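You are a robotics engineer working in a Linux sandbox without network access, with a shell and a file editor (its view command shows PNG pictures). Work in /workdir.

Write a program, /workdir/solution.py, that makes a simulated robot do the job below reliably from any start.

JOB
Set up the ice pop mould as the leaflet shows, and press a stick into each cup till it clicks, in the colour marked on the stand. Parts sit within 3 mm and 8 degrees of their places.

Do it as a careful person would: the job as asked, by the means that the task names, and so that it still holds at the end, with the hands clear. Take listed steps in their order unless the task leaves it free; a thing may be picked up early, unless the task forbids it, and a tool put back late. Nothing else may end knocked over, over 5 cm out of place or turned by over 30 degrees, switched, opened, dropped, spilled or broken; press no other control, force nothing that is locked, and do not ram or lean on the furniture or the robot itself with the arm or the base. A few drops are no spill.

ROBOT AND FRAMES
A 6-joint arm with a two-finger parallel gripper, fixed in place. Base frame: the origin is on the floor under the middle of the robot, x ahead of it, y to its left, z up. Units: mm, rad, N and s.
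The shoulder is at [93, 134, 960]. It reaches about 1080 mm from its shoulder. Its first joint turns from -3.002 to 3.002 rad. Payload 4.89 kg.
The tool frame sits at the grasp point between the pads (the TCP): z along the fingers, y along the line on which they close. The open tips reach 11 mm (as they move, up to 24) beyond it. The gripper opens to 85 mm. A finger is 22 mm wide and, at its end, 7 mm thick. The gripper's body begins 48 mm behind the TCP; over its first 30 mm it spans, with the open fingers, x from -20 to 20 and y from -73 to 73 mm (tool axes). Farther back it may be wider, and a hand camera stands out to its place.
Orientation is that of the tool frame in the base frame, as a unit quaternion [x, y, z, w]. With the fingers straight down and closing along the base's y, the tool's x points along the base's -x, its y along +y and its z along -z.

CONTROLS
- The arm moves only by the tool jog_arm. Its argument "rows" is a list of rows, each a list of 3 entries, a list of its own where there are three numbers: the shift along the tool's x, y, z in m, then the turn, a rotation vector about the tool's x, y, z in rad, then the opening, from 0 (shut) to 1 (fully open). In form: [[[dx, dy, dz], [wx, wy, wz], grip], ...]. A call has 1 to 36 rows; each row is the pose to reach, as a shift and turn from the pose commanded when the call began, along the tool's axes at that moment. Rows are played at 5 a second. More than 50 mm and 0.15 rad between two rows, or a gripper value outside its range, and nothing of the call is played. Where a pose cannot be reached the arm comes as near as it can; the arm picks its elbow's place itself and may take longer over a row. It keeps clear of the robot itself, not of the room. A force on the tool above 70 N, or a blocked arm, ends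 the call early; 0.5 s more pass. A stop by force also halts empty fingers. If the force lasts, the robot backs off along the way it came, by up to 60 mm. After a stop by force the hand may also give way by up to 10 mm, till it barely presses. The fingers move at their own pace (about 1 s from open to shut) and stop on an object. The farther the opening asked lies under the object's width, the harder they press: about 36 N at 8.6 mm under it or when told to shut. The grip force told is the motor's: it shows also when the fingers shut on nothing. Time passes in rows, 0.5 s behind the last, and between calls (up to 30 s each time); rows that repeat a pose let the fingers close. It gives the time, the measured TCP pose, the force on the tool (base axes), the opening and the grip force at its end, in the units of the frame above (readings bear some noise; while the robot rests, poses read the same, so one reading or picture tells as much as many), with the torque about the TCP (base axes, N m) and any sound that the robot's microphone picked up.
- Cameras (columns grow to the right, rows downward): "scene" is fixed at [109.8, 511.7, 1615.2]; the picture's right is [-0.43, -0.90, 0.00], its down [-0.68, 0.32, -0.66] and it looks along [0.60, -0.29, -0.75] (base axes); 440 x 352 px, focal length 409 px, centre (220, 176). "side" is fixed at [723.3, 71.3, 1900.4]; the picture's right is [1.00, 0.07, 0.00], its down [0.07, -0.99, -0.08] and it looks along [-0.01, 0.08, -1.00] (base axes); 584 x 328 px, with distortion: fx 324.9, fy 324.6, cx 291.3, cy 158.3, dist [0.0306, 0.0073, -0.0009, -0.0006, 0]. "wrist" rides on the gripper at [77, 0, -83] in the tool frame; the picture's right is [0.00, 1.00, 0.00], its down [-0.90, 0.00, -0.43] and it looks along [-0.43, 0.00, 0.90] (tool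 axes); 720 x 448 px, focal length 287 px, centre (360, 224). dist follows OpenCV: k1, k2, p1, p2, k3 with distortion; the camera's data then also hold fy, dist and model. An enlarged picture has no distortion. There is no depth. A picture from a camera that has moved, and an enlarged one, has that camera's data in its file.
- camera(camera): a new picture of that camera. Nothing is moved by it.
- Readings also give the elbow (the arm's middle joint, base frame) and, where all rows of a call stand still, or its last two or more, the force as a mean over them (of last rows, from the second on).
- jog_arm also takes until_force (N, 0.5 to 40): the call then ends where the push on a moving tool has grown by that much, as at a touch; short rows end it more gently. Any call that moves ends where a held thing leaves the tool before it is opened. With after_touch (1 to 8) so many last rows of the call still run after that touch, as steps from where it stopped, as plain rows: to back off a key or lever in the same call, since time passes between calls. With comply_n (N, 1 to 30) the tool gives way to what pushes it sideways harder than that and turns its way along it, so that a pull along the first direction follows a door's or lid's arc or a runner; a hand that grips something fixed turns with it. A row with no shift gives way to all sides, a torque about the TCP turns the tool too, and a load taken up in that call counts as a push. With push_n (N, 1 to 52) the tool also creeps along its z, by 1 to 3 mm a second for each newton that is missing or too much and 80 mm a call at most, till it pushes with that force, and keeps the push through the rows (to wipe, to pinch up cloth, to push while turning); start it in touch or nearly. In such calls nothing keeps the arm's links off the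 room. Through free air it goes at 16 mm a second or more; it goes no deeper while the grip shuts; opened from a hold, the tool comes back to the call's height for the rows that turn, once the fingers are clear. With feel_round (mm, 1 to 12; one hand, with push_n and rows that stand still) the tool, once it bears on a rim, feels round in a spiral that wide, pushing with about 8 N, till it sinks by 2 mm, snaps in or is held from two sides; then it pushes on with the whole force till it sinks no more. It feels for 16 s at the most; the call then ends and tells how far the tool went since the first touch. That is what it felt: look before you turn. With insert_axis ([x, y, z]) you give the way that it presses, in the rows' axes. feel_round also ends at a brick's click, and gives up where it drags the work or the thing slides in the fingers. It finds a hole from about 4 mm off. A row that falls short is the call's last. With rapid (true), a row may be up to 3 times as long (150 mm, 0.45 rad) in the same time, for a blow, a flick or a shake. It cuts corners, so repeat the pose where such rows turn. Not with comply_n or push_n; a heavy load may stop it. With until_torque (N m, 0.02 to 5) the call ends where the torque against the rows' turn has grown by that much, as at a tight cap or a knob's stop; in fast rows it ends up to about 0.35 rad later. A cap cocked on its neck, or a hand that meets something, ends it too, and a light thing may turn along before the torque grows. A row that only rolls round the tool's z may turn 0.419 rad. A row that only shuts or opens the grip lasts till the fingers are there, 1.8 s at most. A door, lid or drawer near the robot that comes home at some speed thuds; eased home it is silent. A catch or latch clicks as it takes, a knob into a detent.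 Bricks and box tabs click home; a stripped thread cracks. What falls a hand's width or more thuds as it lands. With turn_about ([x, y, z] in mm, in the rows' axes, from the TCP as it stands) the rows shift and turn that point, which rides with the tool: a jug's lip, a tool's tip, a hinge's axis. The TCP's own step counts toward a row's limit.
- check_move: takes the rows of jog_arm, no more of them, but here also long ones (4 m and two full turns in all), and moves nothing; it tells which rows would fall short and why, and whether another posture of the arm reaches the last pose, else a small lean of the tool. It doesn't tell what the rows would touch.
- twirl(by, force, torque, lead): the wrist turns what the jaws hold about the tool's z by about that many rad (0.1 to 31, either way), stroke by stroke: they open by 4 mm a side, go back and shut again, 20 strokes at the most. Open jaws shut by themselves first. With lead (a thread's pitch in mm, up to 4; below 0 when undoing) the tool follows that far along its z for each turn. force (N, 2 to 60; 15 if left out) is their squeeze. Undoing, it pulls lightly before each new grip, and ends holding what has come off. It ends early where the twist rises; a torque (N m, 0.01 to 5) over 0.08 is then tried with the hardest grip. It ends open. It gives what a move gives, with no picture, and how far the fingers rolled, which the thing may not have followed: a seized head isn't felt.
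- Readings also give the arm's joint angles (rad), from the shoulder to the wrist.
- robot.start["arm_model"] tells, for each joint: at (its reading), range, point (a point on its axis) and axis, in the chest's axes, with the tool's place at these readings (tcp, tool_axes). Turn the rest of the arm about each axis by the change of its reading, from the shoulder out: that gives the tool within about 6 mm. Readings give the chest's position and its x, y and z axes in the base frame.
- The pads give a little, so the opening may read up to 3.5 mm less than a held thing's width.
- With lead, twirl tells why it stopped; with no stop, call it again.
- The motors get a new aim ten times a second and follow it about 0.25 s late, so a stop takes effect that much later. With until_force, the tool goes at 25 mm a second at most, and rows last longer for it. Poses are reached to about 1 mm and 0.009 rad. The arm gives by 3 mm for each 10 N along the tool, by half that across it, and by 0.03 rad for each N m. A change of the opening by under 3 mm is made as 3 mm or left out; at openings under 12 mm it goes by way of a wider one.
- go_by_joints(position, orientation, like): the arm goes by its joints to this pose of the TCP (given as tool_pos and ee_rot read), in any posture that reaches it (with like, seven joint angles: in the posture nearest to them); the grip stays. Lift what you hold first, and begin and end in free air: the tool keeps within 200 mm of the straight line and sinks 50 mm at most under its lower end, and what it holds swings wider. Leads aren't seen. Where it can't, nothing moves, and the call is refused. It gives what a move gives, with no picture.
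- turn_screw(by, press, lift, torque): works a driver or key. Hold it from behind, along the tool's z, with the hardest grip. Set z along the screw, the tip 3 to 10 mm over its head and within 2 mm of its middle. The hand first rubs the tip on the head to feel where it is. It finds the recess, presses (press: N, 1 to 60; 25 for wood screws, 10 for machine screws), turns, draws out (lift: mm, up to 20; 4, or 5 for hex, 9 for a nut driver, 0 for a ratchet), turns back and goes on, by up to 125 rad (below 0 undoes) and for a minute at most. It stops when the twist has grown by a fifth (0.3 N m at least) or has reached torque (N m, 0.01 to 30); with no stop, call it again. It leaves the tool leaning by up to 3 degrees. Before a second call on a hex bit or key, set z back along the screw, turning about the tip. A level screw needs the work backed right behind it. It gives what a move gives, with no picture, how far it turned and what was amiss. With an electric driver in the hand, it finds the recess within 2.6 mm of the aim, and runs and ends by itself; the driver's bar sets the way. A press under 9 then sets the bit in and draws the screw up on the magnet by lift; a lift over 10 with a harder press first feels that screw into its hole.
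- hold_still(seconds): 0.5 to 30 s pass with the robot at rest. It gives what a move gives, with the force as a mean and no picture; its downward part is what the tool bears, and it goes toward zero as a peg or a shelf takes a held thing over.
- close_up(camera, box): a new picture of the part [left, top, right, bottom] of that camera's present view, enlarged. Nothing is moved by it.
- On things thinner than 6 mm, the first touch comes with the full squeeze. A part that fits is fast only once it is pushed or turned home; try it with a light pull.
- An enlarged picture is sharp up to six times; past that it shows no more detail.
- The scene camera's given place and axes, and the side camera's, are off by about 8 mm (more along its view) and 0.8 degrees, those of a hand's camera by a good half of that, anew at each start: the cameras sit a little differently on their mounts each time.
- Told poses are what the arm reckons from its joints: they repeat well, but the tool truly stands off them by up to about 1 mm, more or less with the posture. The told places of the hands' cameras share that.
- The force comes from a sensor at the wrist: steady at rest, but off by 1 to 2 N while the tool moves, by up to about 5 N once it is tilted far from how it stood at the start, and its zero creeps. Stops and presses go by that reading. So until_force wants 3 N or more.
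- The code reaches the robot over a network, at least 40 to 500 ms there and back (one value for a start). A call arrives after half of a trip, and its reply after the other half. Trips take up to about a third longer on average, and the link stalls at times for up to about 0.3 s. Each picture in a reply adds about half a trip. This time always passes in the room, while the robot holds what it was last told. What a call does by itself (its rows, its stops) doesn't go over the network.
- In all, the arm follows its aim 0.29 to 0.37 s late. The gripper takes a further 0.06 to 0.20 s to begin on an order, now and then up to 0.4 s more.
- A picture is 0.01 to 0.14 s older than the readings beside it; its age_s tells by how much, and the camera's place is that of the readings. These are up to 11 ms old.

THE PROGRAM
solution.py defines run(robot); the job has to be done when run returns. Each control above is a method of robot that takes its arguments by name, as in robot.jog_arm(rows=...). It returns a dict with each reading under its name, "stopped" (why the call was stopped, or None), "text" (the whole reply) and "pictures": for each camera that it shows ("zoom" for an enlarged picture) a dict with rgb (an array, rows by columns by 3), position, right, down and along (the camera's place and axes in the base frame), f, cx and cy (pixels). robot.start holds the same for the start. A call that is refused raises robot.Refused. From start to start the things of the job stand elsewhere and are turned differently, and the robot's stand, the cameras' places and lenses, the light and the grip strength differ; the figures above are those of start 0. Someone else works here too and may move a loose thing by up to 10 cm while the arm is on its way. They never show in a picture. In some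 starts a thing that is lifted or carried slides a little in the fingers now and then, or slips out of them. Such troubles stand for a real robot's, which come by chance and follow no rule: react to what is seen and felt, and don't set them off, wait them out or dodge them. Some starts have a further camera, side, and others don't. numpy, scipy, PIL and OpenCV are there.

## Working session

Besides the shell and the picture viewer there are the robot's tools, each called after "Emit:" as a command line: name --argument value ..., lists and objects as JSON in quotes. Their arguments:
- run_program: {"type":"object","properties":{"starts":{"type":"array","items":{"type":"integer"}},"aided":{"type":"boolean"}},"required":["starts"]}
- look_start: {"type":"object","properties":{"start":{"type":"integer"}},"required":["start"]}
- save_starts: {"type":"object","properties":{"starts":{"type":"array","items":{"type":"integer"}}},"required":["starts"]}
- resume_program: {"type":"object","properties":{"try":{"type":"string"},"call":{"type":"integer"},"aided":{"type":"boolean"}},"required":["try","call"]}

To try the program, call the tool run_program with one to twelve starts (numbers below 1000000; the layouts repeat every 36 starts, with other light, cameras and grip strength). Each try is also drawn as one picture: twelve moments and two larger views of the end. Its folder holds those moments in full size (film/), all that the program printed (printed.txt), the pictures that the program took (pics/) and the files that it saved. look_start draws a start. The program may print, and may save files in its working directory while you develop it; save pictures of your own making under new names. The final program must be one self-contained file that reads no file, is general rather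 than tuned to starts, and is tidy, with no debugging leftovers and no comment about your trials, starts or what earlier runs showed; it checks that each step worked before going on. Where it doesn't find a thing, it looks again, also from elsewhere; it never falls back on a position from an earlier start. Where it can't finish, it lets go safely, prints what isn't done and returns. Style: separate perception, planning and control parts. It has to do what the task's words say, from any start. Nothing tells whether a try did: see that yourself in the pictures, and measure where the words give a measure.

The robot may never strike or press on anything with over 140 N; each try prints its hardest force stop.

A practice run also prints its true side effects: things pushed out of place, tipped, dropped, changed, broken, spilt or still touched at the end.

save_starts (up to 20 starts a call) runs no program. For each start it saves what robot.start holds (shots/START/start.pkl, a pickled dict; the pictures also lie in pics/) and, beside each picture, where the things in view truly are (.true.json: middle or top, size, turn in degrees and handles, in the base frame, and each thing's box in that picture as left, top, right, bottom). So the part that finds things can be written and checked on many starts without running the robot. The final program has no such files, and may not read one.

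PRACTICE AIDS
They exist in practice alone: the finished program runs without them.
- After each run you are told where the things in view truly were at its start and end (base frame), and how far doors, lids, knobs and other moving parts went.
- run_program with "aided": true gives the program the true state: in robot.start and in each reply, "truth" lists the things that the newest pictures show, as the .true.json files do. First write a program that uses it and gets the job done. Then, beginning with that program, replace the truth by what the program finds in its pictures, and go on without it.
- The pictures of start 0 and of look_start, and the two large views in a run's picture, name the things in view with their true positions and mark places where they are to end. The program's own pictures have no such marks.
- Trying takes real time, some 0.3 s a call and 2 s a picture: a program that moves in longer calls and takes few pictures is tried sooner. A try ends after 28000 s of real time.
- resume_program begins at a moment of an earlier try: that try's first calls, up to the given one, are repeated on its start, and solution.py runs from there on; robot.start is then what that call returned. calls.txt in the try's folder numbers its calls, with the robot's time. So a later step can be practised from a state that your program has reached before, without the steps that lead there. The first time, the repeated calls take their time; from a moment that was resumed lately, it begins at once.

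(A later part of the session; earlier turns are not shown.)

```bash
cd /workdir && cat src/j_hand.py
```

```text
# ======================================================================================
# Control: taking and placing
# ======================================================================================

CLEAR_HEIGHT = 190.0
TOUCH = 5.0                                         # N; the push that counts as a touch
STEM_DRAG = 18.0                                    # N; more than the drag of a stem going into its cup
PRESS_FORCES = (14.0, 24.0, 34.0, 42.0)             # N
SURE_PRESS = 36.0                                   # N; more than any push fit needs
BOARD_DRAG = 35.0                                   # N; more than it takes to slide the board
SQUEEZE = dict(rail=7, cup=4, stick=30, board=10)   # the opening asked lies this far under the width
PLAY = dict(rail=3.0, cup=4.0, stick=46.0)          # first touched lower than this, a part has found its place


class Hand:
    """Picks parts up and puts them down, checking each step by sight and touch."""

    def __init__(self, arm, scene):
        self.arm, self.space, self.scene = arm, arm.space, scene
        self.held = self.grip = None    # the part in the fingers, and its pose in the tool frame
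        self.grip_doubt = NEAR
        self.lifted_from = None         # the tool's pose before the lift, while the part hangs free

    def make(self, move, wary):
        """Carries a move out. If wary, it first makes sure of the things round the part, too."""
        self._take(move.part, move.grasp, wary)
        self.arm.latched = move.goal.in_place and move.goal.seat.clicked
        if not move.goal.in_place:
            self._lift()
            self._measure_grip(self.arm.look())
        self._put(move.goal)

    def slide_board(self, slide):
        """Takes the rack between the fingers and slowly slides the board. A second, short pull
        makes up for what the arm gives under the drag."""
        arm, grasp = self.arm, slide.grasp
        arm.set_opening(grasp.opening)
        self._go(grasp.tool @ shift(z=-BACK_OFF))
        arrived = arm.move(grasp.tool, until_force=TOUCH)
        if arrived:
            arm.set_opening(grasp.hold.width - SQUEEZE["board"])
            start = arm.place
            for _ in range(2):
                lacking = pose((start + slide.way - arm.place) * (1, 1, 0))
                arrived = arrived and arm.holding and arm.move(lacking @ arm.pose, 4.0, rest=2, until_force=BOARD_DRAG)
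            self.scene.shift_board((arm.place - start) * (1, 1, 0))
            arm.move(pose(arm.place - arm.pose[:3, 3]) @ arm.pose, step=4.0)
            arm.set_opening(grasp.opening)
        arm.move(arm.pose @ shift(z=-BACK_OFF), rest=2, until_force=2 * TOUCH)
        if not arrived:
            raise Setback("it did not slide all the way")
        self._rise()

    def put_away(self):
        """Lets go of whatever is still held, on free ground or where it came from, and rises."""
        if self.lifted_from is not None and self.arm.holding:
            with contextlib.suppress(Setback):
                self._put(ToParking(self.space, self.scene, self.held))
        if self.lifted_from is not None and self.arm.holding:
            with contextlib.suppress(Setback):
                self._go(shift(z=lift_for(self.held) + 10) @ self.lifted_from)
            self.arm.move(shift(z=self.lifted_from[2, 3] - self.arm.pose[2, 3]) @ self.arm.pose, until_force=TOUCH)
        if self.held and self.arm.holding:
            self._let_go()
        self.held = self.lifted_from = None
        self._rise()

    def _go(self, tool):
        """Travels to a pose by a clear way."""
        way = self._way_to(tool)
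        path = self.space.carrying_route(*way, self.scene.front) if self.held else self.space.route(*way)
        if path is None:
            raise Setback("there is no clear way")
        if not self.arm.follow(path, CARRY_STEP if self.held else TRAVEL_STEP):
            raise Setback("the move was cut short")

    def _way_to(self, tool):
        """What has to be known to find a route from here."""
        load = load_of(self.held, self.grip) if self.held else None
        return self.arm.pose, tool, self.arm.opening, self.scene.obstacles(self.held), load

    def _rise(self):
        """Brings the empty hand up, clear of all the work."""
        joints = self.space.raised(self.arm.pose, CLEAR_HEIGHT)
        if joints is not None and self.arm.pose[2, 3] < CLEAR_HEIGHT - 5:
            tool = self.space.tools(joints)[0]
            try:
                self._go(tool)
            except Setback:
                self.arm.move(tool, until_force=2 * TOUCH)

    def _take(self, part, grasp, wary):
        """Shuts the fingers on a part."""
        self.arm.set_opening(grasp.opening)
        self._go(grasp.tool @ shift(z=-BACK_OFF))
        tool = self._aim_at(part, grasp, wary)
        self.arm.move(tool @ shift(z=-BACK_OFF + 5))
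        if not self.arm.move(tool, until_force=TOUCH):
            if distance(self.arm.pose, tool) > min(4, grasp.hold.depth - 2):
                self.arm.move(tool @ shift(z=-BACK_OFF))
                raise Setback(f"the fingers met something on the way to a {part.kind}")
            self.arm.move(shift(z=0.8) @ self.arm.pose)
        self.arm.set_opening(max(grasp.hold.width - SQUEEZE[part.kind], 0))
        self.held, self.grip = part, invert(self.arm.pose) @ part.pose
        if not self.arm.holding or self.arm.opening < grasp.hold.narrowest - 4:
            self._let_go(grasp.opening)
            raise Setback(f"the fingers shut beside a {part.kind}")
        self.grip, self.grip_doubt = grasp.hold.settled(self.grip, self.arm.opening)

    def _aim_at(self, part, grasp, wary):
        """Looks at the part from close by, and lets the planned grasp follow it."""
        scene, before, views, others = self.scene, part.pose, [self.arm.look()], self.scene.things(part)
        if not confirm(views, part, others, NEAR, nearby(views, part, others)):
            raise Setback(f"a {part.kind} is not where it was seen")
        if wary and any(is_missing(views, other, scene.things(other)) for other in scene.loose
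                        if other is not part and distance(other.pose, grasp.tool) < 250):
            raise Setback("something near has been moved")
        tool = followed(grasp, part, before)
        if not alike(tool, grasp.tool, 8, rad(15)):
            raise SecondThought(f"the {part.kind} lies otherwise than it seemed")
        return tool

    def _lift(self):
        start = self.arm.pose
        if not self.arm.move(shift(z=lift_for(self.held)) @ start, rest=2, until_force=2 * TOUCH):
            if self.arm.holding:
                self.arm.move(start, until_force=TOUCH)
            raise Setback(f"a {self.held.kind} did not come up")
        self.lifted_from = start

    def _measure_grip(self, view):
        """Finds how the part sits in the fingers, also after it has slid."""
        part, others = self.held, self.scene.things(self.held)
        part.pose = view.tool @ self.grip
        if not confirm([view], part, others, self.grip_doubt, nearby([view], part, others, view.tool[:3, 1])):
            raise Setback(f"the {part.kind} is not seen in the fingers")
        self.grip = invert(view.tool) @ part.pose

    def _placings(self, goal):
        return placings(self.space, self.held, self.grip, self.arm.opening, goal,
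                        self.scene.obstacles(self.held), self.arm.pose, NEEDED)

    def _choose_placing(self, goal):
        """The best way to the goal for the part as it is held, or else to a goal on the way there."""
        goals = [goal] if np.isfinite(goal.suits(slant_of(self.grip), self.arm.opening)) else []
        if isinstance(goal, ToSeat):
            goals += [ToSeat(goal.seat, goal.stand, loosely=True)] * (self.held.kind == "stick")
            goals += [ToParking(self.space, self.scene, self.held)]
        for option in goals:
            for placing in self._placings(option)[:8]:
                if self.space.route(*self._way_to(shift(z=option.lift) @ placing.tool)) is not None:
                    return placing
        raise Setback(f"the {self.held.kind} cannot be put down as it is held")

    def _hover(self, goal):
        """Brings the held part over its goal, and corrects by sight till it hangs right."""
        for attempt in range(6):
            placing = self._choose_placing(goal)
            goal, above = placing.goal, shift(z=placing.goal.lift) @ placing.tool
            if attempt and alike(self.arm.pose, above, 5, 0.05):
                return placing
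            self._go(above)
            view = self.arm.look()
            self._measure_grip(view)
            trust = 0.0 if self.held.kind == "rail" else 0.5    # a rail hides most of the stand
            if isinstance(goal, ToSeat) and not self.scene.follow_mould(view, trust):
                raise Setback("the stand is not where it was seen")
        raise Setback(f"the {self.held.kind} keeps shifting in the fingers")

    def _has_sunk(self, placing):
        """Whether the held part is low enough to have found its place."""
        goal, play = placing.goal, 20.0
        if isinstance(goal, ToSeat):
            play = PLAY[self.held.kind] - goal.loosely * (placing.part[2, 3] - goal.place[2, 3])
        return self.arm.pose[2, 3] - placing.tool[2, 3] < play

    def _feel_for_pegs(self, placing):
        """A rail has little play on its pegs. If it rests on them, it is pressed a little, and then moved about."""
        if self.arm.holding and not self._has_sunk(placing):
            self.arm.move(shift(z=-1.5) @ placing.tool, step=2.0, until_force=2 * TOUCH)
        if self.arm.holding and not self._has_sunk(placing):
            self.arm.feel_down()

    def _lower(self, goal):
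        """Lowers the held part till it has found its place; after a miss it looks and tries again."""
        for _ in range(4):
            placing = self._hover(goal)
            goal, above = placing.goal, shift(z=placing.goal.lift) @ placing.tool
            self.arm.move(above, rest=1)
            self.arm.move(shift(z=-1.5) @ placing.tool, step=5.0, until_force=TOUCH)
            if self.held.kind == "rail":
                self._feel_for_pegs(placing)
            if not self.arm.holding:
                raise Setback(f"the {self.held.kind} slipped out")
            if self._has_sunk(placing):
                self.lifted_from = None
                return placing
            self.arm.move(shift(z=above[2, 3] - self.arm.pose[2, 3]) @ self.arm.pose, rest=2)
        raise Setback(f"the {self.held.kind} does not go into its place")

    def _set_straight(self, goal):
        """Turns a stick that stands in its cup upright and the right way round, at its present height."""
        found = self._placings(goal)
        if not found:
            raise Setback("the stick cannot be turned as it is held")
        now = self.arm.pose @ self.grip
        way = step_between(now, shift(z=max(now[2, 3] - found[0].part[2, 3], 0)) @ found[0].part)
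        path = [now @ nudge(share * way) @ invert(self.grip) for share in np.linspace(0, 1, 20)]
        if not self.arm.play(paced(path, 3.0), rest=1):
            raise Setback("the stick does not turn")
        return found[0]

    def _push_in(self, placing):
        """Pushes a stick into its cup and then, unless it is to stay loose, harder and harder till it clicks.
        The hardest pushes are kept for a grip from above; from the side, the stick would pivot in the fingers."""
        arm, tool, goal = self.arm, placing.tool, placing.goal
        if arm.pose[2, 3] > tool[2, 3] + 4:
            arm.move(tool, step=5.0, until_force=STEM_DRAG)
        for force in PRESS_FORCES[:0 if goal.loosely else 2 if slant_of(self.grip) > STEEP else None]:
            if not arm.latched:
                arm.move(shift(z=-0.5 * force) @ tool, step=1.4, until_force=float(np.clip(force - arm.push, 3, 40)))
        arm.latched |= arm.push > SURE_PRESS
        goal.seat.squared = not goal.loosely and arm.opening < BROAD_GRIP
        arm.ease()

    def _let_go(self, opening=None):
        self.held.pose = self.arm.pose @ self.grip
        self.held = self.lifted_from = None
        self.arm.set_opening(opening or self.arm.opening + RELEASE_PLAY)
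        self.arm.move(self.arm.pose @ shift(z=-BACK_OFF), rest=2, until_force=2 * TOUCH)

    def _put(self, goal):
        """Puts the held part down, and makes sure that it is there."""
        part, scene = self.held, self.scene
        placing = self._set_straight(goal) if goal.in_place else self._lower(goal)
        goal, seating = placing.goal, isinstance(placing.goal, ToSeat)
        if seating and part.kind == "stick":
            self._push_in(placing)
        self._let_go()
        views, others = [self.arm.look()], scene.things(part)
        guesses = nearby(views, part, others)
        if seating:
            goal.seat.clicked = self.arm.latched
            guesses = itertools.chain([pose(goal.place[:3, 3], axes_from(Z, part.pose[:3, 0]))], guesses)
        if not confirm(views, part, others, NEAR, guesses):
            raise Setback(f"the {part.kind} is not seen where it was put")
        if seating and goal.seat.fits(part, scene.stand) and (part.kind != "stick" or goal.seat.clicked):
            scene.put_in(part, goal.seat)
            scene.follow_mould(views[0])
        self._rise()
```

```bash
cd /workdir && cat src/f_space.py
```

```text
# ======================================================================================
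# Planning: where the arm can go
# ======================================================================================

class Kinematics:
    """The six-joint arm, solved in closed form for the elbow-up posture."""

    def __init__(self, start):
        model = start["arm_model"]
        points = np.array(model["point"]) + start["chest position"]
        axes = np.array(model["axis"])
        tcp = np.array(model["tcp"]) + start["chest position"]
        self.origin = points[0]
        self.upper = np.linalg.norm(np.cross(points[3] - points[1], axes[1]))
        self.fore = np.linalg.norm(np.cross(points[4] - points[3], axes[1]))
        self.side = (points[5] - points[0]) @ axes[1]
        self.wrist = abs((points[6] - points[5]) @ axes[5])
        self.hand = (tcp - points[5]) @ axes[6]
        self.limits = np.delete(np.array(model["range"]), 2, axis=0)

    def _directions(self, first):
        zero = np.zeros_like(first)
        return (np.stack([np.cos(first), np.sin(first), zero], -1),
                np.stack([-np.sin(first), np.cos(first), zero], -1))

    def forward(self, joints):
        """Tool poses in the base frame, and the places of the arm's joints."""
        q = np.atleast_2d(joints)
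        out, across = self._directions(q[:, 0])
        sin, cos = (lambda a: np.sin(a)[:, None]), (lambda a: np.cos(a)[:, None])
        fore_angle = q[:, 1] + q[:, 2]
        pitch = fore_angle - q[:, 3]
        elbow = self.origin + self.upper * (sin(q[:, 1]) * out + cos(q[:, 1]) * Z)
        wrist = elbow + self.fore * (sin(fore_angle) * out + cos(fore_angle) * Z)
        link = cos(pitch) * out - sin(pitch) * Z
        z = (-cos(pitch) * Z - sin(pitch) * out) * sin(q[:, 4]) + across * cos(q[:, 4])
        x = -link * cos(q[:, 5]) - np.cross(z, link) * sin(q[:, 5])
        knuckle = wrist + self.side * across
        centre = knuckle + self.wrist * link
        poses = np.tile(np.eye(4), (len(q), 1, 1))
        poses[:, :3] = np.stack([x, np.cross(z, x), z, centre + self.hand * z], -1)
        return poses, (elbow, wrist, knuckle, centre)

    def inverse(self, poses):
        """Joint angles for tool poses in the base frame; NaN where out of reach."""
        poses = np.reshape(poses, (-1, 4, 4))
        x, z = poses[:, :3, 0], poses[:, :3, 2]
        centre = poses[:, :3, 3] - self.hand * z - self.origin
        dot = lambda a, b: np.sum(a * b, -1)
        with np.errstate(invalid="ignore", divide="ignore"):
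            first = (np.arctan2(centre[:, 1], centre[:, 0])
                     - np.arcsin(self.side / np.hypot(centre[:, 0], centre[:, 1])))
            out, across = self._directions(first)
            fifth = np.arccos(np.clip(dot(z, across), -1, 1))
            pitch = np.arctan2(-dot(z, out), -z[:, 2])
            link = np.cos(pitch)[:, None] * out - np.sin(pitch)[:, None] * Z
            sixth = np.arctan2(-dot(x, np.cross(z, link)), -dot(x, link))
            wrist = centre - self.wrist * link
            ahead, up = dot(wrist, out), wrist[:, 2]
            elbow = np.arccos((ahead ** 2 + up ** 2 - self.upper ** 2 - self.fore ** 2)
                              / (2 * self.upper * self.fore))
            second = np.arctan2(ahead, up) - np.arctan2(self.fore * np.sin(elbow),
                                                        self.upper + self.fore * np.cos(elbow))
        return np.stack([first, second, elbow, second + elbow - pitch, fifth, sixth], -1)


JOINT_MARGINS = np.array([0.1, 0.1, 0.14, 0.08, 0.1, 0.07])
WRIST_MARGIN = 0.3      # keeps the fifth joint off its singular position
BODY_RADIUS = 165.0     # the wrist has to stay this far from the first joint's axis
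FAR = 40.0              # gaps are not measured beyond this
ROOM = 20.0             # is kept round the hand as it travels
TRAVEL_STEP, CARRY_STEP = 40.0, 30.0    # the way for one row, empty and with a part


class Space:
    """What the arm can reach and what it would touch. Poses are in the board's frame."""

    def __init__(self, start):
        self.kinematics = Kinematics(start)
        self.frame = np.eye(4)

    @property
    def shoulder(self):
        return apply(invert(self.frame), self.kinematics.origin)

    def joints(self, tools):
        return self.kinematics.inverse(self.frame @ np.asarray(tools))

    def tools(self, joints):
        return invert(self.frame) @ self.kinematics.forward(joints)[0]

    def allowed(self, joints, share=1.0):
        """Whether postures keep that share of the margins to the arm's limits and to the robot's body."""
        arm = self.kinematics
        low, high = arm.limits.T
        inside = (joints > low + share * JOINT_MARGINS) & (joints < high - share * JOINT_MARGINS)
        ahead = arm.upper * np.sin(joints[..., 1]) + arm.fore * np.sin(joints[..., 1] + joints[..., 2])
        return inside.all(-1) & (np.sin(joints[..., 4]) > share * WRIST_MARGIN) & (ahead > BODY_RADIUS + 25 * share)

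    def _balls(self, joints, opening, load):
        """Centres and radii of balls round hand, load and arm, and the hand's gap to the forearm."""
        tools, places = self.kinematics.forward(joints)
        elbow, wrist, knuckle, centre = places
        pads, rest = hand_balls(float(opening))
        hand = np.vstack([pads, rest + (0, 0, 0, 2.0)] + ([] if load is None else [load]))
        centres, radii = [apply(tools, hand[:, :3])], [hand[:, 3]]
        across, link, z = unit(knuckle - wrist), unit(centre - knuckle), tools[:, :3, 2]
        for a, b, count, radius in ((elbow, elbow + 140 * across, 3, 68), (elbow, wrist, 11, 48),
                                    (wrist - 25 * across, knuckle, 6, 55), (knuckle - 25 * link, centre, 5, 55),
                                    (centre - 25 * z, centre, 2, 55), (centre, centre + 90 * z, 4, 46)):
            centres.append(np.linspace(a, b, count, axis=1))
            radii.append(np.full(count, radius))
        big = hand[:, 3] > 9
        apart = np.linalg.norm(centres[0][:, big, None] - centres[2][:, None], axis=-1).min(-1)
        own_gap = (apart - hand[big, 3]).min(-1) - 60
        return apply(invert(self.frame), np.concatenate(centres, 1)), np.concatenate(radii), own_gap

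    def gaps(self, joints, opening, bodies, load=None):
        """For each posture, the least gap to the table, to the arm itself and to each body."""
        openings = np.broadcast_to(np.round(opening), len(joints))
        result = np.empty((len(joints), 2 + len(bodies)))
        for value in np.unique(openings):
            centres, radii, own_gap = self._balls(joints[openings == value], value, load)
            result[openings == value] = np.column_stack([(centres[..., 2] - radii).min(1), own_gap,
                                                         ball_gaps(centres, radii, bodies)])
        return result.clip(max=FAR)

    def along(self, first, last, straight):
        """Closely spaced postures between two others, with the TCP on a line or left to swing."""
        ends = self.tools([first, last])
        count = int(max(distance(*ends) / 8, np.abs(last - first).max() / 0.04)) + 2
        joints = np.linspace(first, last, count)
        if straight:
            tools = self.tools(joints)
            tools[:, :3, 3] = line(ends[0, :3, 3], ends[1, :3, 3], count)
            joints = self.joints(tools)
            if not self.allowed(joints[1:-1], 0.5).all() or np.abs(np.diff(joints, axis=0)).max() > 0.2:
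                return None
        return joints

    def raised(self, tool, height):
        """The posture with the tool at least this high, drawn toward the robot if need be."""
        if tool[2, 3] >= height:
            return self.joints(tool)[0]
        inward = unit((self.shoulder - tool[:3, 3]) * (1, 1, 0))
        tools = [pose((height - tool[2, 3]) * Z + pull * inward) @ tool for pull in range(0, 240, 15)]
        joints = self.joints(tools)
        joints = joints[self.allowed(joints) & (abs(joints[:, 5] - self.joints(tool)[0, 5]) < 1)]
        return joints[0] if len(joints) else None

    def route(self, start, goal, opening, bodies, load=None, tight=None):
        """The lowest clear path from one tool pose to another, or None. An empty hand travels high.
        Less room is enough near the tight poses; unless others are given, these are the path's ends."""
        ends, tight = self.joints([start, goal]), np.array(tight or [start, goal])
        if not np.isfinite(ends).all():
            return None
        at_hand = (self.gaps(self.joints(tight), opening, bodies, load) - 1.5).clip(max=3)
        heights = (0, 110, 140, 170, 200, 228, 260, 330, 420)[2 * (load is None and distance(start, goal) > 100):]
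        for straight, height in sorted(itertools.product((True, False), heights),
                                       key=lambda option: option[1] + 120 * (not option[0])):
            stops = [ends[0], self.raised(start, height), self.raised(goal, height), ends[1]]
            if any(stop is None for stop in stops):
                continue
            legs = [self.along(a, b, straight) for a, b in zip(stops, stops[1:])]
            if any(leg is None for leg in legs):
                continue
            joints = np.vstack(legs)
            tools = self.tools(joints)
            aside = np.linalg.norm(tools[:, None, :2, 3] - tight[:, :2, 3], axis=-1)
            needed = (at_hand + 0.25 * aside[..., None]).min(1).clip(max=ROOM)
            if (self.gaps(joints, opening, bodies, load) >= needed).all():
                return tools
        return None

    def carrying_route(self, start, goal, opening, bodies, load, front):
        """Of the direct route and those by way of the middle of the table, the one that best keeps
        a held part low and away from the table's edge, or None."""
        paths = [self.route(start, goal, opening, bodies, load)]
        xs = () if alike(start, goal, 60, 0.5) else (start[0, 3], (start[0, 3] + goal[0, 3]) / 2)
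        heights = np.arange(min(start[2, 3], goal[2, 3], 200), 260, 15)
        for x, y, like in itertools.product(xs, (40, 130), (start, goal)):
            vias = np.array([pose((x, y, z), like[:3, :3]) for z in heights])
            vias = vias[self.allowed(self.joints(vias))]
            for via in vias[self.gaps(self.joints(vias), opening, bodies, load).min(1) > ROOM + 3][:1]:
                legs = [self.route(a, b, opening, bodies, load, [start, goal]) for a, b in ((start, via), (via, goal))]
                paths.append(None if any(leg is None for leg in legs) else np.concatenate(legs))
        return min((path for path in paths if path is not None), default=None,
                   key=lambda path: fall_risk(path, load, front))


def paced(tools, step, angle=0.13):
    """Poses along a path, one for each row, starting and ending softly."""
    steps = np.array([step_between(a, b) for a, b in zip(tools, tools[1:])])
    effort = np.maximum(np.linalg.norm(steps[:, :3], axis=1) / step, np.linalg.norm(steps[:, 3:], axis=1) / angle)
    progress = np.r_[0, np.cumsum(effort + 1e-9)]
    count = int(np.ceil(progress[-1]))
    speeds = np.r_[1 / 3, 2 / 3, np.ones(count - 2), 2 / 3, 1 / 3] if count > 2 else np.ones(count)
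    places = np.interp(np.cumsum(speeds) / speeds.sum() * progress[-1], progress, np.arange(len(tools)))
    index = np.minimum(places.astype(int), len(steps) - 1)
    return [tools[i] @ nudge(steps[i] * (place - i)) for i, place in zip(index, places)]


def fall_risk(path, load, front):
    """Grows with the time that a held part spends near the table's edge or high over it, and with the path's length."""
    places = apply(np.array(paced(path, CARRY_STEP)), load[:, :3])
    return np.sum(np.exp(-edge_distance(places, front).min(1) / (20 + 0.25 * places[..., 2].min(1))) + 0.03)


def ball_gaps(centres, radii, bodies):
    """The least gap between each set of balls and each body, up to FAR."""
    result = np.full((len(centres), len(bodies)), FAR)
    top = max((apply(body.pose, body.shape.corners)[:, 2].max() for body in bodies), default=0)
    sets, balls = np.nonzero(centres[..., 2] - radii < top + FAR)
    points, sizes = centres[sets, balls], radii[balls]

    def box_gap(places, low, high):
        return np.linalg.norm(np.maximum(np.maximum(low - places, places - high), 0), axis=1)

    for column, body in enumerate(bodies):
        corners = apply(body.pose, body.shape.corners)
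        near = np.flatnonzero(box_gap(points, corners.min(0), corners.max(0)) - sizes < FAR)
        local = apply(invert(body.pose), points[near])
        for solid in body.shape.solids:
            gap = box_gap(local, solid.low, solid.high) - sizes[near]
            close = gap < FAR / 2
            gap[close] = np.maximum(solid.gap(local[close]) - sizes[near][close],
                                    np.where(gap[close] > -sizes[near][close], gap[close], -np.inf))
            np.minimum.at(result[:, column], sets[near], gap)
    return result


def aimed(eye, target, roll):
    """The tool pose whose camera, at the eye, sees the target a little above the fingers."""
    camera = pose(eye, axes_from(np.subtract(target, eye), np.cross(-Z, heading(roll))))
    return camera @ turn(-0.2 * X) @ invert(CAMERA_IN_TOOL)


def overview_poses(space, eye, target, roll):
    """Reachable tool poses near a wanted view, the nearest first."""
    inward = unit((space.shoulder - eye) * (1, 1, 0))
    tools = np.array([aimed(eye + pull * inward, target, roll + rad(extra))
                      for pull in range(0, 400, 20) for extra in (0, 15, -15, 30, -30)])
    return tools[space.allowed(space.joints(tools), 2.0)]


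def in_sight(tools, places):
    """For each tool pose, which places its camera sees well, clear of the fingers."""
    local = np.array([apply(invert(tool @ CAMERA_IN_TOOL), places) for tool in tools])
    across, down = np.moveaxis(local[..., :2] / local[..., 2:].clip(min=1), -1, 0)
    return (np.abs(across) < 1.1) & (-0.65 < down) & (down < 0.15) & (np.linalg.norm(local, axis=-1) < 650)


def further_overviews(space, places, taken):
    """Reachable tool poses that see places which the poses taken so far see too seldom, the best first."""
    eyes = grid((-480, 481), (-180, 181), (420, 421), step=120.0).reshape(-1, 3)
    tools = np.array([aimed(eye, (eye[0] + aside, 30, 0), roll)
                      for eye in eyes for aside in (-150, 0, 150) for roll in rad(np.arange(0, 360, 30))])
    tools = tools[space.allowed(space.joints(tools), 2.0)]
    lacking = np.maximum(3 - in_sight(taken, places).sum(0), 0) ** 2
    gains = in_sight(tools, places) @ lacking
    for tool in taken:
        gains[np.linalg.norm(tools[:, :3, 3] - tool[:3, 3], axis=1) < 100] = 0
    return tools[np.argsort(-gains)[:np.count_nonzero(gains)]]
```

```bash
cd /workdir && sed -n 1,310p src/g_plan.py
```

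```text
# ======================================================================================
# Planning: how to take a part
# ======================================================================================

BACK_OFF = 50.0         # the hand comes in, and leaves, along its own axis over this length
PAD_HALF = 11.0
RELEASE_PLAY = 9.0      # the fingers open by this much to let go
BROAD_GRIP = 14.0       # below this opening, a stick's handle is held by its broad faces
STEEP = rad(35)         # up to this slant, a grip counts as one from above

# For each place of holding, the directions that may come to lie along the closing line, and the widths there.
HANDLE_FLATS = ((Y, 2 * HANDLE_HALF[1]), (X, 2 * HANDLE_HALF[0]))
STEM_FLATS = ((Y, 2 * STEM_HALF[1]), (X, 2 * STEM_HALF[0]))
RAIL_FLATS = ((Y, 2 * RAIL_HALF[1]),)


@dataclasses.dataclass
class Hold:
    """A way to hold a part, in the part's frame."""
    point: tuple
    axes: np.ndarray
    width: float            # of the part between the pads
    depth: float            # how far the finger tips may go beyond the point
    cost: float
    flats: tuple = ()

    @property
    def widest(self):
        """The width between the pads if the part is rolled the worst way."""
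        return max(self.width, np.linalg.norm([width for _, width in self.flats]))

    @property
    def narrowest(self):
        return min([self.width] + [width for _, width in self.flats])

    @property
    def shut_width(self):
        """The width at which the fingers come to rest, having turned the part onto its nearest flat."""
        return min(self.flats, key=lambda flat: flat[1] / ((flat[0] @ self.axes[:, 1]) ** 2 + 1e-9),
                   default=(Y, self.width))[1]

    def settled(self, grip, opening):
        """A part's pose in the tool once the pads have turned it flat between them, and the doubt that is left."""
        flat, width = min(self.flats, key=lambda flat: abs(flat[1] - 1 - opening), default=(Y, np.inf))
        if not -3.5 < opening - width < 1.5:
            return grip, NEAR
        direction, point = grip[:3, :3] @ flat, apply(grip, self.point)
        axis = np.cross(direction, np.copysign(1, direction[1]) * Y)
        swing = turn(unit(axis) * np.arccos(min(abs(direction[1]), 1)))
        return pose(point * (1, 0, 1)) @ swing @ pose(-point) @ grip, np.r_[2.5 - flat, 0.02 + 0.03 * flat]


@dataclasses.dataclass
class Grasp:
    hold: Hold
    tool: np.ndarray
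    opening: float          # of the fingers on the way in
    cost: float


def slant_of(grip):
    """The angle between the fingers and a held part's downward axis; grip is its pose in the tool."""
    return np.arccos(np.clip(-grip[2, 2], -1, 1))


def jaw_axes(roll, slant, bank=0.0):
    """Tool axes in a part's frame: closing along heading(roll), and slanted off straight down."""
    approach = np.sin(slant) * np.cross(Z, heading(roll)) - np.cos(slant) * Z
    return np.column_stack([np.cross(heading(roll), approach), heading(roll), approach]) @ turn(bank * X)[:3, :3]


def rolls_of(part, step):
    """Turns about a part's axis; on a lying part, the first of them is level."""
    level = np.arctan2(part.pose[2, 0], -part.pose[2, 1]) if is_lying(part) else 0.0
    return level + rad(np.arange(0, 360, step))


def rail_holds(part, places=(0, 25, 55, 80), slant_step=10, most_bank=8):
    for x, slant, bank, depth in itertools.product(np.union1d(places, np.negative(places)), range(-50, 51, slant_step),
                                                   range(-most_bank, most_bank + 1, 4), (8.0, 3.5)):
        yield Hold((x, 0, 0), jaw_axes(np.pi / 2, rad(slant), rad(bank)), 2 * RAIL_HALF[1], depth,
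                   (x / 45) ** 2 + (bank / 6) ** 2, RAIL_FLATS)


def last_rail_holds(part):
    """Closely spaced holds for a rail that is hard to get at."""
    return rail_holds(part, (12, 40, 55, 68, 80, 92), 5, 16)


def collar_hold(roll, slant):
    return Hold((0, 0, 77), jaw_axes(roll, slant), 2 * COLLAR_RADIUS, 5.0, 0.0)


def cup_holds(part):
    for roll, slant in itertools.product(rolls_of(part, 15), rad(np.arange(0, 150, 10))):
        if slant < rad(75):
            yield collar_hold(roll, slant)
        if slant > rad(45):
            yield Hold((0, 0, 45), jaw_axes(roll, slant), 29.0, 9.0, 0.5)


def handle_hold(roll, slant, z):
    across = np.abs(heading(roll)[:2])
    twist = np.arctan2(*across)
    depth = (z - DISC_TOP - 1.5 - PAD_HALF * np.sin(slant)) / max(np.cos(slant), 0.01)
    return Hold((0, 0, z), jaw_axes(roll, slant), 2 * (HANDLE_HALF - 1) @ across + 2, min(depth, 14),
                0.8 * np.sin(2 * twist) ** 2 + 1.2 * np.sin(twist) ** 2 + 0.03 * (z - 20), HANDLE_FLATS)


def end_hold(roll, slant, aside):
    """By the handle's very end, with only one edge of the pads on it."""
    hold = handle_hold(roll, slant, 31)
    outward = hold.axes[:, 0] * np.sign(hold.axes[2, 0])
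    return dataclasses.replace(hold, point=hold.point + aside * outward, cost=hold.cost + aside / 4)


def stem_hold(roll, slant, z, depth=7.0):
    across = np.abs(heading(roll)[:2])
    return Hold((0, 0, z), jaw_axes(roll, slant), 2 * STEM_HALF @ across, depth, 2 - z / 50 - across[0] / 2, STEM_FLATS)


def rim_hold(roll, bank=0.0):
    axes = np.column_stack([np.cross(Z, -heading(roll)), Z, -heading(roll)]) @ turn(bank * X)[:3, :3]
    return Hold(DISC_RADIUS * heading(roll) + DISC_TOP / 2 * Z, axes, DISC_TOP, 5.0, 3.5 + 8 * abs(bank))


def stick_holds(part):
    """By the handle; and, only to move a stick that lies badly, by the stem or by the disc's rim."""
    for roll, slant in itertools.product(rolls_of(part, 15), rad(np.arange(0, 160, 7.5))):
        yield from (handle_hold(roll, slant, z) for z in ((20, 28) if slant < rad(100) else (27,)))
        yield from (stem_hold(roll, slant, z) for z in (-25, -42) if slant > rad(75))
    yield from map(rim_hold, rolls_of(part, 7.5))


def last_stick_holds(part):
    """Closely spaced holds at the outermost places of a stick that is hard to get at."""
    for roll in rolls_of(part, 4):
        yield from (rim_hold(roll, bank) for bank in rad([-16, -12, -8, -4, 4, 8, 12, 16]))
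        yield from (stem_hold(roll, slant, z, 5.0) for slant in rad(np.arange(30, 166, 3)) for z in (-47, -55))
        yield from (end_hold(roll, slant, aside) for slant in rad(np.arange(60, 166, 3)) for aside in (0, 4, 8))


def rack_holds(board):
    """On the block of the rack that lies near the board's middle line."""
    for x, slant in itertools.product((190, 215, 240, 265), rad(np.arange(-50, 51, 10))):
        yield Hold((x, RACK_ROWS[1], RACK_TOP), jaw_axes(np.pi / 2, slant), 2 * RACK_HALF_WIDTH, 14.0, abs(slant))


HOLDS = dict(rail=rail_holds, cup=cup_holds, stick=stick_holds)
LAST_HOLDS = dict(rail=last_rail_holds, stick=last_stick_holds)


def grasps_on(part, holds):
    """Grasps from above, each as deep as the surface under the part allows. It is hard to see
    how a lying part is rolled, so the fingers had better open for the worst case."""
    grasps = []
    for hold in holds(part):
        point, axes = apply(part.pose, hold.point), part.pose[:3, :3] @ hold.axes
        if axes[2, 2] > -0.4 or abs(axes[2, 1]) > 0.8:
            continue
        roomy = hold.widest if is_lying(part) else hold.width
        for opening, extra in {hold.width + 7: 2.5, roomy + 7: 0.8, roomy + 14: 0.0}.items():
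            corner = PAD_HALF * abs(axes[2, 0]) + (opening / 2 + 7.5) * abs(axes[2, 1])
            depths = {min(hold.depth, (point[2] - floor - 1.8 - corner) / -axes[2, 2]) for floor in (0, BOARD_TOP)}
            for depth in (depth for depth in depths if depth >= 1):
                tool = pose(point + (depth - finger_tip(hold.width)) * axes[:, 2], axes)
                cost = hold.cost + extra + 2 * np.exp(-depth / 3)
                grasps += [Grasp(hold, side, 2 * round(opening / 2), cost) for side in (tool, tool * (-1, -1, 1, 1))]
    return grasps


def followed(grasp, part, before):
    """The tool pose of a grasp that was planned when the part was thought to be at another pose."""
    anchor = np.multiply(grasp.hold.point, (part.kind == "rail", 0, 1))
    old, new = apply(before, anchor), apply(part.pose, anchor)
    if is_lying(part) or part.kind != "stick":
        new[2] = old[2]
    a, b = (T[:2, 2 if is_lying(part) else 0] for T in (before, part.pose))
    swing = wrap(np.arctan2(b[1], b[0]) - np.arctan2(a[1], a[0]), np.pi)
    return pose(new) @ turn(swing * Z) @ pose(-old) @ grasp.tool


def with_ways_out(tools, lift):
    """For each tool pose: itself, backed off along its axis, and lifted straight up."""
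    return np.stack([tools, tools @ shift(z=-BACK_OFF), shift(z=lift) @ tools], axis=1)


@dataclasses.dataclass
class Margins:
    """How near to its limits the arm may go. A plan leaves room for what turns out otherwise."""
    share: float            # of the margins at the joints
    lean: float             # of the fingers, from straight down
    gap: float              # to other things


PLANNED, NEEDED = Margins(1.0, rad(80), 0.8), Margins(0.6, rad(88), -1.2)


def posture_costs(space, stages, margins=PLANNED):
    """The joint angles for sets of tool poses, and what each set costs; inf where out of reach."""
    joints = space.joints(stages.reshape(-1, 4, 4)).reshape(stages.shape[:2] + (6,))
    lean = np.arccos(np.clip(-stages[:, 0, 2, 2], -1, 1))
    costs = (lean / rad(50)) ** 2 + 4 * np.exp(-joints[..., 2].min(1) / 0.25)
    usable = space.allowed(joints, margins.share).all(1) & (np.ptp(joints[..., 5], axis=1) < 1) & (lean < margins.lean)
    return joints, np.where(usable, costs, np.inf)


def clearance_costs(space, joints, opening, width, bodies, margins=PLANNED):
    """What it costs to pass this near to other things, open on the way in and shut on the way up."""
    there, backed, lifted = np.moveaxis(joints, 1, 0)
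    least = np.full(len(joints), FAR)
    for postures, openings in ((there, opening), (there, width), ((2 * there + backed) / 3, opening),
                               (backed, opening), ((there + lifted) / 2, width)):
        left = np.flatnonzero(least > margins.gap)
        gaps = space.gaps(postures[left], np.broadcast_to(openings, len(joints))[left], bodies)
        gaps[:, 0] = np.where(gaps[:, 0] > margins.gap, FAR, -FAR)
        least[left] = np.minimum(least[left], gaps.min(1))
    return np.where(least > margins.gap, 2.5 * np.exp(-(least - 1) / 3.5), np.inf)


def lift_for(part):
    """How far a part has to go straight up to come free."""
    return 70.0 if part.kind == "stick" and not is_lying(part) else 40.0


def usable_grasps(space, part, others, holds, extra_cost=lambda grasp: 0.0):
    """The grasps that the arm can make, the best first."""
    grasps = grasps_on(part, holds)
    for grasp in grasps:
        grasp.cost += extra_cost(grasp)
    grasps = [grasp for grasp in grasps if np.isfinite(grasp.cost)]
    if not grasps:
        return []
    joints, costs = posture_costs(space, with_ways_out(np.array([grasp.tool for grasp in grasps]), lift_for(part)))
    left = np.flatnonzero(np.isfinite(costs))
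    openings, widths = np.array([(grasp.opening, 2 * round(grasp.hold.width / 2)) for grasp in grasps])[left].T
    costs[left] += clearance_costs(space, joints[left], openings, widths, others)
    costs[left] += np.where(space.gaps(joints[left, 0], widths + 4, [part])[:, 2] > 0.3, 0, np.inf)
    for grasp, cost in zip(grasps, costs):
        grasp.cost += cost
    return sorted((grasp for grasp in grasps if np.isfinite(grasp.cost)), key=lambda grasp: grasp.cost)


# ======================================================================================
# Planning: where to put a part
# ======================================================================================

MOST_ATTEMPTS = 10      # moves for one seat


@dataclasses.dataclass(eq=False)
class Seat:
    """A part's place in the mould, and the seats that have to be filled before it."""
    name: str
    kind: str
    place: np.ndarray       # in the stand's frame
    column: int = None
    supports: tuple = ()
    part: Body = None
    clicked: bool = False
    squared: bool = False   # whether the pads held the stick's handle by its broad faces as it went in
    attempts: int = 0
    setbacks: int = 0

    def _offset(self, part, stand):
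        return invert(stand.pose @ self.place) @ part.pose

    def fits(self, part, stand):
        """Whether a part is seen in this place. Pegs, holes and plugs centre it better than it can be
        seen; but a stick turns freely, unless the pads have squared it."""
        off = self._offset(part, stand)
        turned = 0.0 if self.kind == "cup" else abs(wrap(yaw_of(off), np.pi))
        return np.linalg.norm(off[:3, 3]) < 6 and tilt_of(off) < rad(7) and turned < rad(10 if self.squared else 4)

    def harbours(self, part, stand):
        """Whether a stick stands with its stem in this seat's cup."""
        off = self._offset(part, stand)
        return (self.kind == part.kind == "stick" and tilt_of(off) < rad(30) and off[2, 3] < -STICK_TIP - 10
                and np.linalg.norm(apply(off, -off[2, 3] * Z)[:2]) < CUP_BORE)


def leaflet_steps():
    """The seats of the mould, step by step as the leaflet lists them."""
    rows, columns = (("back", ROW_Y), ("front", -ROW_Y)), list(enumerate(zip(("left", "middle", "right"), CUP_XS)))
    rail_top = WALL_TOP + 2 * RAIL_HALF[2]
    rails = [Seat(f"{row} rail", "rail", shift(0, y, rail_top - RAIL_HALF[2])) for row, y in rows]
    cups = [[Seat(f"{row} {side} cup", "cup", shift(x, y, rail_top - COLLAR_FOOT), column, (rail,))
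             for column, (side, x) in columns] for (row, y), rail in zip(rows, rails)]
    sticks = [[Seat(cup.name.replace("cup", "stick"), "stick", cup.place @ shift(z=CUP_HEIGHT), cup.column, (cup,))
               for cup in row] for row in cups]
    return [rails] + cups + sticks


def turned_about(places, count):
    turns = [turn(yaw * Z) for yaw in np.arange(count) * 2 * np.pi / count]
    return np.reshape([place @ each for place in places for each in turns], (-1, 4, 4))


class ToSeat:
    """The goal of putting a part in its place. Loosely, a stick is only stood in its cup, turned
    any way; in place, it stands there already and is only turned and pressed."""

    def __init__(self, seat, stand, loosely=False, in_place=False):
        self.seat, self.stand, self.loosely, self.in_place = seat, stand, loosely, in_place
        self.lift = dict(rail=26.0, cup=82.0, stick=72.0)[seat.kind]

    @property
    def place(self):
        return self.stand.pose @ self.seat.place
```

```bash
cd /workdir && sed -n 311,610p src/g_plan.py
```

```text
    def suits(self, slant, width):
        """What a grip costs for this goal; inf where it will not do. Held from the side by its
        narrow faces, a stick pivots too easily to be pressed home."""
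        if self.seat.kind == "rail":
            return (slant / rad(20)) ** 2
        by_edges = self.seat.kind == "stick" and width > BROAD_GRIP and not self.loosely
        return 2 * (slant / rad(65)) ** 2 if slant < (STEEP if self.in_place or by_edges else rad(77)) else np.inf

    def places(self, grip):
        """Poses at which to let go of the part, and their costs."""
        if self.seat.kind != "cup" and not self.loosely:
            return turned_about([self.place], 2), np.zeros(2)
        drops, costs = ((9, 18, 28), (0, 0.4, 0.8)) if self.loosely else ((0, 3, 6, 9), (0, 0.75, 1.5, 2.25))
        return turned_about([self.place @ shift(z=drop) for drop in drops], 24), np.repeat(costs, 24)


RESTING_TILT = dict(cup=rad(85), stick=rad(107))
FOOTPRINT = dict(cup=60.0, stick=45.0)      # the ground has to be level this far round a part
RETAKES = dict(cup=[collar_hold(-np.pi / 2, rad(slant)) for slant in (35, 60)],
               stick=[handle_hold(-np.pi / 2, rad(slant), 20) for slant in (55, 72)])


class ToParking:
    """The goal of putting a part down on free ground, so that it is easy to take again."""
    lift = 40.0
    loosely = in_place = False

    def __init__(self, space, scene, part):
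        self.space, self.scene, self.part = space, scene, part
        fixtures = [Body("fixtures", FIXTURES, scene.board.pose)] * (part.kind != "rail")
        self.raised = scene.obstacles(part, scene.board) + fixtures

    def suits(self, slant, width):
        return 0.0

    def _grounds(self):
        """The best level spots, each with several headings, and their costs. A good spot is near the
        part, well within reach, and far from other things and from the table's edge."""
        spots = grid((-440, 441), (-135, 226), (0, 1), step=40.0).reshape(-1, 3)
        outside = np.max(np.abs(spots[:, :2] - (0, np.mean(BOARD_Y))) - (BOARD_X[1], np.ptp(BOARD_Y) / 2), axis=1)
        spots[outside < 0, 2] = BOARD_TOP
        spots = apply(self.scene.board.pose, spots[np.abs(outside) > FOOTPRINT[self.part.kind]])
        reach = np.linalg.norm((spots - self.space.shoulder)[:, :2], axis=1)
        room = np.min([body.gap(spots + 20 * Z) for body in self.raised], axis=0)
        costs = ((90 - room.clip(max=90)) / 25 + (np.maximum(np.abs(reach - 690) - 100, 0) / 50) ** 2
                 + 8 * np.exp(-edge_distance(spots, self.scene.front) / 40)
                 + np.linalg.norm(spots - self.part.middle, axis=1) / 400)
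        best = np.argsort(costs)[:12]
        return turned_about([pose(spot) for spot in spots[best]], 12), np.repeat(costs[best], 12)

    def _retaking_costs(self):
        """For each of the grounds, what it costs to take the part that lies there in a way that suits its seat."""
        poses, holds = self._grounds[0] @ self._resting(turn(RESTING_TILT[self.part.kind] * Y)), RETAKES[self.part.kind]
        obstacles, least = self.scene.as_built(self.part), np.full(len(poses), 12.0)
        for hold, side in itertools.product(holds, (1, (-1, -1, 1, 1))):
            tools = poses @ pose(hold.point, hold.axes) @ shift(z=3 - finger_tip(hold.width)) * side
            joints, costs = posture_costs(self.space, with_ways_out(tools, self.lift))
            left = np.flatnonzero(costs < least)
            costs[left] += clearance_costs(self.space, joints[left], hold.widest + 14, hold.width, obstacles)
            least = np.minimum(least, costs)
        return least

    def _resting(self, turned):
        return shift(z=-apply(turned, self.part.shape.corners)[:, 2].min()) @ turned

    def places(self, grip):
        """Poses at which to let go of the part, and their costs. A rail goes onto a pair of rests."""
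        kind = self.part.kind
        if kind == "rail":
            poses, costs = turned_about([self.scene.board.pose @ start for start in RAIL_STARTS], 2), np.zeros(4)
        elif kind == "cup" and slant_of(grip) < rad(65):
            poses, costs = self._grounds
        else:
            rolled = turn(RESTING_TILT[kind] * Y) @ turned_about([np.eye(4)], 72)
            poses = self._grounds[0] @ self._resting(rolled[np.argmin((rolled @ invert(grip))[:, 2, 2])])
            costs = self._grounds[1] + self._retaking_costs
        balls = LOAD_BALLS[kind]
        clear = ball_gaps(apply(poses, balls[:, :3]), balls[:, 3], self.raised).min(1) > 8
        return np.concatenate([poses[clear], shift(z=5) @ poses[clear]]), np.r_[costs[clear], costs[clear] + 2]


@dataclasses.dataclass
class Placing:
    goal: object
    part: np.ndarray        # the part's pose when it is let go
    tool: np.ndarray
    cost: float


def load_of(part, grip):
    """A held part as balls in the tool frame."""
    balls = LOAD_BALLS[part.kind]
    return np.column_stack([apply(grip, balls[:, :3]), balls[:, 3]])


def placings(space, part, grip, width, goal, others, hand, margins=PLANNED):
    """The ways to let go of a held part at its goal, the best first. Short ways from the hand are preferred."""
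    poses, costs = goal.places(grip)
    if not len(poses):
        return []
    tools = poses @ invert(grip)
    joints, posture = posture_costs(space, with_ways_out(tools, goal.lift), margins)
    way = np.abs(joints[:, 2] - space.joints(hand)).max(1)
    way_costs = (0.6 if part.kind == "rail" else 0.2) * way + 0.4 * np.minimum(way / 0.15, 1)
    costs = costs + posture + np.nan_to_num(way_costs)
    if goal.in_place:
        costs[way > 2] = np.inf
    left = np.flatnonzero(np.isfinite(costs))
    costs[left] += clearance_costs(space, joints[left], width + RELEASE_PLAY, width, others, margins)
    return [Placing(goal, poses[i], tools[i], costs[i]) for i in np.argsort(costs) if np.isfinite(costs[i])]


# ======================================================================================
# Planning: the next move
# ======================================================================================

PARKING_COST = dict(rail=3.5, cup=9.0, stick=9.0)
SLIDE_LENGTHS = (48.0, 70.0, 100.0)
BOARD_FRINGE = np.vstack([BOARD.edges[:, 0]] + [line((x, BOARD_Y[0], 5), (x, BOARD_Y[1], 5), 60) for x in BOARD_X])


def hides_stem(grip):
    """Whether a held stick's disc hides its stem from the hand's camera."""
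    eye = apply(invert(grip), CAMERA_IN_TOOL[:3, 3])
    return np.linalg.norm(eye[:2]) * STICK_TIP / (STICK_TIP - eye[2]) < DISC_RADIUS + 2


@dataclasses.dataclass
class Move:
    part: Body
    grasp: Grasp
    grip: np.ndarray        # the part's pose in the tool, as expected
    placing: Placing

    @property
    def goal(self):
        return self.placing.goal

    @property
    def cost(self):
        return self.grasp.cost + self.placing.cost


@dataclasses.dataclass
class Slide:
    """A shift of the whole board along the table, by a grip on its rack."""
    grasp: Grasp
    way: np.ndarray


class Planner:
    """Chooses the moves that build the mould, in the leaflet's order."""

    def __init__(self, space, scene, steps):
        self.space, self.scene, self.steps = space, scene, steps
        self.within_reach = set()       # sticks that can still be taken when the mould is built
        self.failed = []                # tool poses of grasps that led to a setback

    def open_seats(self):
        """The empty seats of the earliest step that is not done."""
        for step in self.steps:
            seats = [seat for seat in step if not seat.part and seat.attempts < MOST_ATTEMPTS
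                     and all(support.part for support in seat.supports)]
            if seats:
                return sorted(seats, key=lambda seat: seat.setbacks // 2)
        return []

    def next_move(self, hand):
        """The seat to work for and the move to make, or None."""
        seats = self.open_seats()
        for seat in seats:
            move = self._fetching(hand) if seat is seats[0] else None
            move = move or self._toward(seat, hand)
            if move:
                return seat, move
        return None

    def freeing_slide(self, hand):
        """The shortest slide of the board toward the robot that lets the hand get at a part beside it, or None."""
        scene = self.scene
        inward = scene.board.pose[:3, 0] * np.sign(apply(invert(scene.board.pose), self.space.shoulder)[0])
        for way in np.outer(SLIDE_LENGTHS, inward):
            slide = self.slide(way, hand)
            if slide:
                scene.shift_board(way)
                helps = any(self._toward(seat, hand) for seat in self.open_seats())
                scene.shift_board(-way)
                if helps:
                    return slide
        return None

    def slide(self, way, hand):
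        """How to shift the board by a vector without running it into anything, or None."""
        scene, board = self.scene, self.scene.board
        stages = np.array([pose(place) for place in line(np.zeros(3), way, 21)])
        swept = apply(stages @ board.pose, BOARD_FRINGE)
        for body in scene.on_table() + scene.clutter:
            gaps = body.gap(swept.reshape(-1, 3)).reshape(swept.shape[:2]).min(1)
            if gaps.min() < min(gaps[0] - 1.5, 5):
                return None
        for grasp in usable_grasps(self.space, board, scene.obstacles(board), rack_holds):
            joints, costs = posture_costs(self.space, with_ways_out(stages @ grasp.tool, lift_for(board)))
            if np.isfinite(costs + clearance_costs(self.space, joints, grasp.opening, grasp.hold.width,
                                                   scene.clutter)).all() and self._approachable(grasp, hand):
                return Slide(grasp, way)
        return None

    def _fetching(self, hand):
        """A move that brings a stick nearer while the growing mould does not yet bar the way to it."""
        scene = self.scene
        for part in scene.loose:
            if part.kind != "stick" or part in self.within_reach or part.parkings > 2 or self._harbour(part):
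                continue
            grasps = usable_grasps(self.space, part, scene.as_built(*scene.loose), stick_holds)
            if grasps and grasps[0].cost < 9:
                self.within_reach.add(part)
                continue
            move = self._best_move(part, ToParking(self.space, scene, part), hand)
            if move and not (grasps and grasps[0].cost < move.grasp.cost + 1.5):
                return move
        return None

    def _harbour(self, part):
        return next((seat for seat in self.scene.seats if seat.harbours(part, self.scene.stand)), None)

    def _belongs(self, part, seat):
        return part.kind == seat.kind and (part.kind != "stick" or part.tint == self.scene.marks[seat.column])

    def _is_stray(self, part):
        """Whether a loose part lies on the mould, other than as a stick in a cup of its colour."""
        seat, (x, y, _) = self._harbour(part), apply(invert(self.scene.stand.pose), part.middle)
        return abs(x) < 110 and abs(y) < 66 and not (seat and self._belongs(part, seat))

    def _toward(self, seat, hand):
        """The move that leaves the least to do for this seat. What lies astray on the mould goes first."""
        loose = sorted(self.scene.loose, key=lambda part: (is_lying(part), np.linalg.norm(part.pose[:2, 3])))
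        parts = [part for part in loose if self._belongs(part, seat)]
        move = self._best_of(filter(self._is_stray, loose), seat, hand)
        for part in parts:
            if self._harbour(part) is seat:
                return move or self._best_move(part, ToSeat(seat, self.scene.stand, in_place=True), hand)
        return move or self._best_of((part for part in parts if not self._harbour(part)), seat, hand)

    def _best_of(self, parts, seat, hand):
        """The best move for one of the first few parts that can be moved, counting the moves that are left to do."""
        stand, best, least = self.scene.stand, None, np.inf
        for number, part in enumerate(parts):
            if best and number >= 2:
                break
            goals = [(ToSeat(seat, stand), 0.0)] + [(ToSeat(seat, stand, loosely=True), 3.0)] * (part.kind == "stick")
            goals *= self._belongs(part, seat)
            goals += [(ToParking(self.space, self.scene, part), PARKING_COST[part.kind] + 5 * part.parkings)]
            for goal, rest in goals:
                move = self._best_move(part, goal, hand) if rest + 1.5 < least else None
                if move and move.cost + rest < least:
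                    best, least = move, move.cost + rest
        return best

    def _best_move(self, part, goal, hand):
        """The best way in which a part can be brought to a goal, or None."""
        def extra_cost(grasp):
            failures = sum(alike(grasp.tool, tool, 25, 0.25) for tool in self.failed)
            blind = part.kind == "stick" and not goal.in_place and hides_stem(invert(grasp.tool) @ part.pose)
            return goal.suits(slant_of(grasp.hold.axes), grasp.hold.shut_width) + 2.5 * failures + blind

        others, moves, tried = self.scene.obstacles(part), [], []
        grasps = usable_grasps(self.space, part, others, HOLDS[part.kind], extra_cost)
        if not grasps and (part.kind == "rail" or part.kind == "stick" and isinstance(goal, ToParking)):
            grasps = usable_grasps(self.space, part, others, LAST_HOLDS[part.kind], extra_cost)
        for grasp in grasps:
            width = grasp.hold.shut_width
            grip, _ = grasp.hold.settled(invert(grasp.tool) @ part.pose, width)
            if any(alike(grip, other, 3, 0.05) for other in tried):
                continue
            tried.append(grip)
            found = placings(self.space, part, grip, width, goal, others, grasp.tool)
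            moves += [Move(part, grasp, grip, placing) for placing in found[:1]]
            if len(moves) >= 6 or len(tried) >= 60:
                break
        return next((move for move in sorted(moves, key=lambda move: move.cost) if self._passable(move, hand)), None)

    def _approachable(self, grasp, hand):
        start = grasp.tool @ shift(z=-BACK_OFF)
        return self.space.route(hand, start, grasp.opening, self.scene.obstacles()) is not None

    def _passable(self, move, hand):
        """Whether there are clear ways to the part, and on with it to its goal."""
        grasp, part = move.grasp, move.part
        return self._approachable(grasp, hand) and (move.goal.in_place or self.space.route(
            shift(z=lift_for(part)) @ grasp.tool, shift(z=move.goal.lift) @ move.placing.tool, grasp.hold.width,
            self.scene.obstacles(part), load_of(part, move.grip)) is not None)
```

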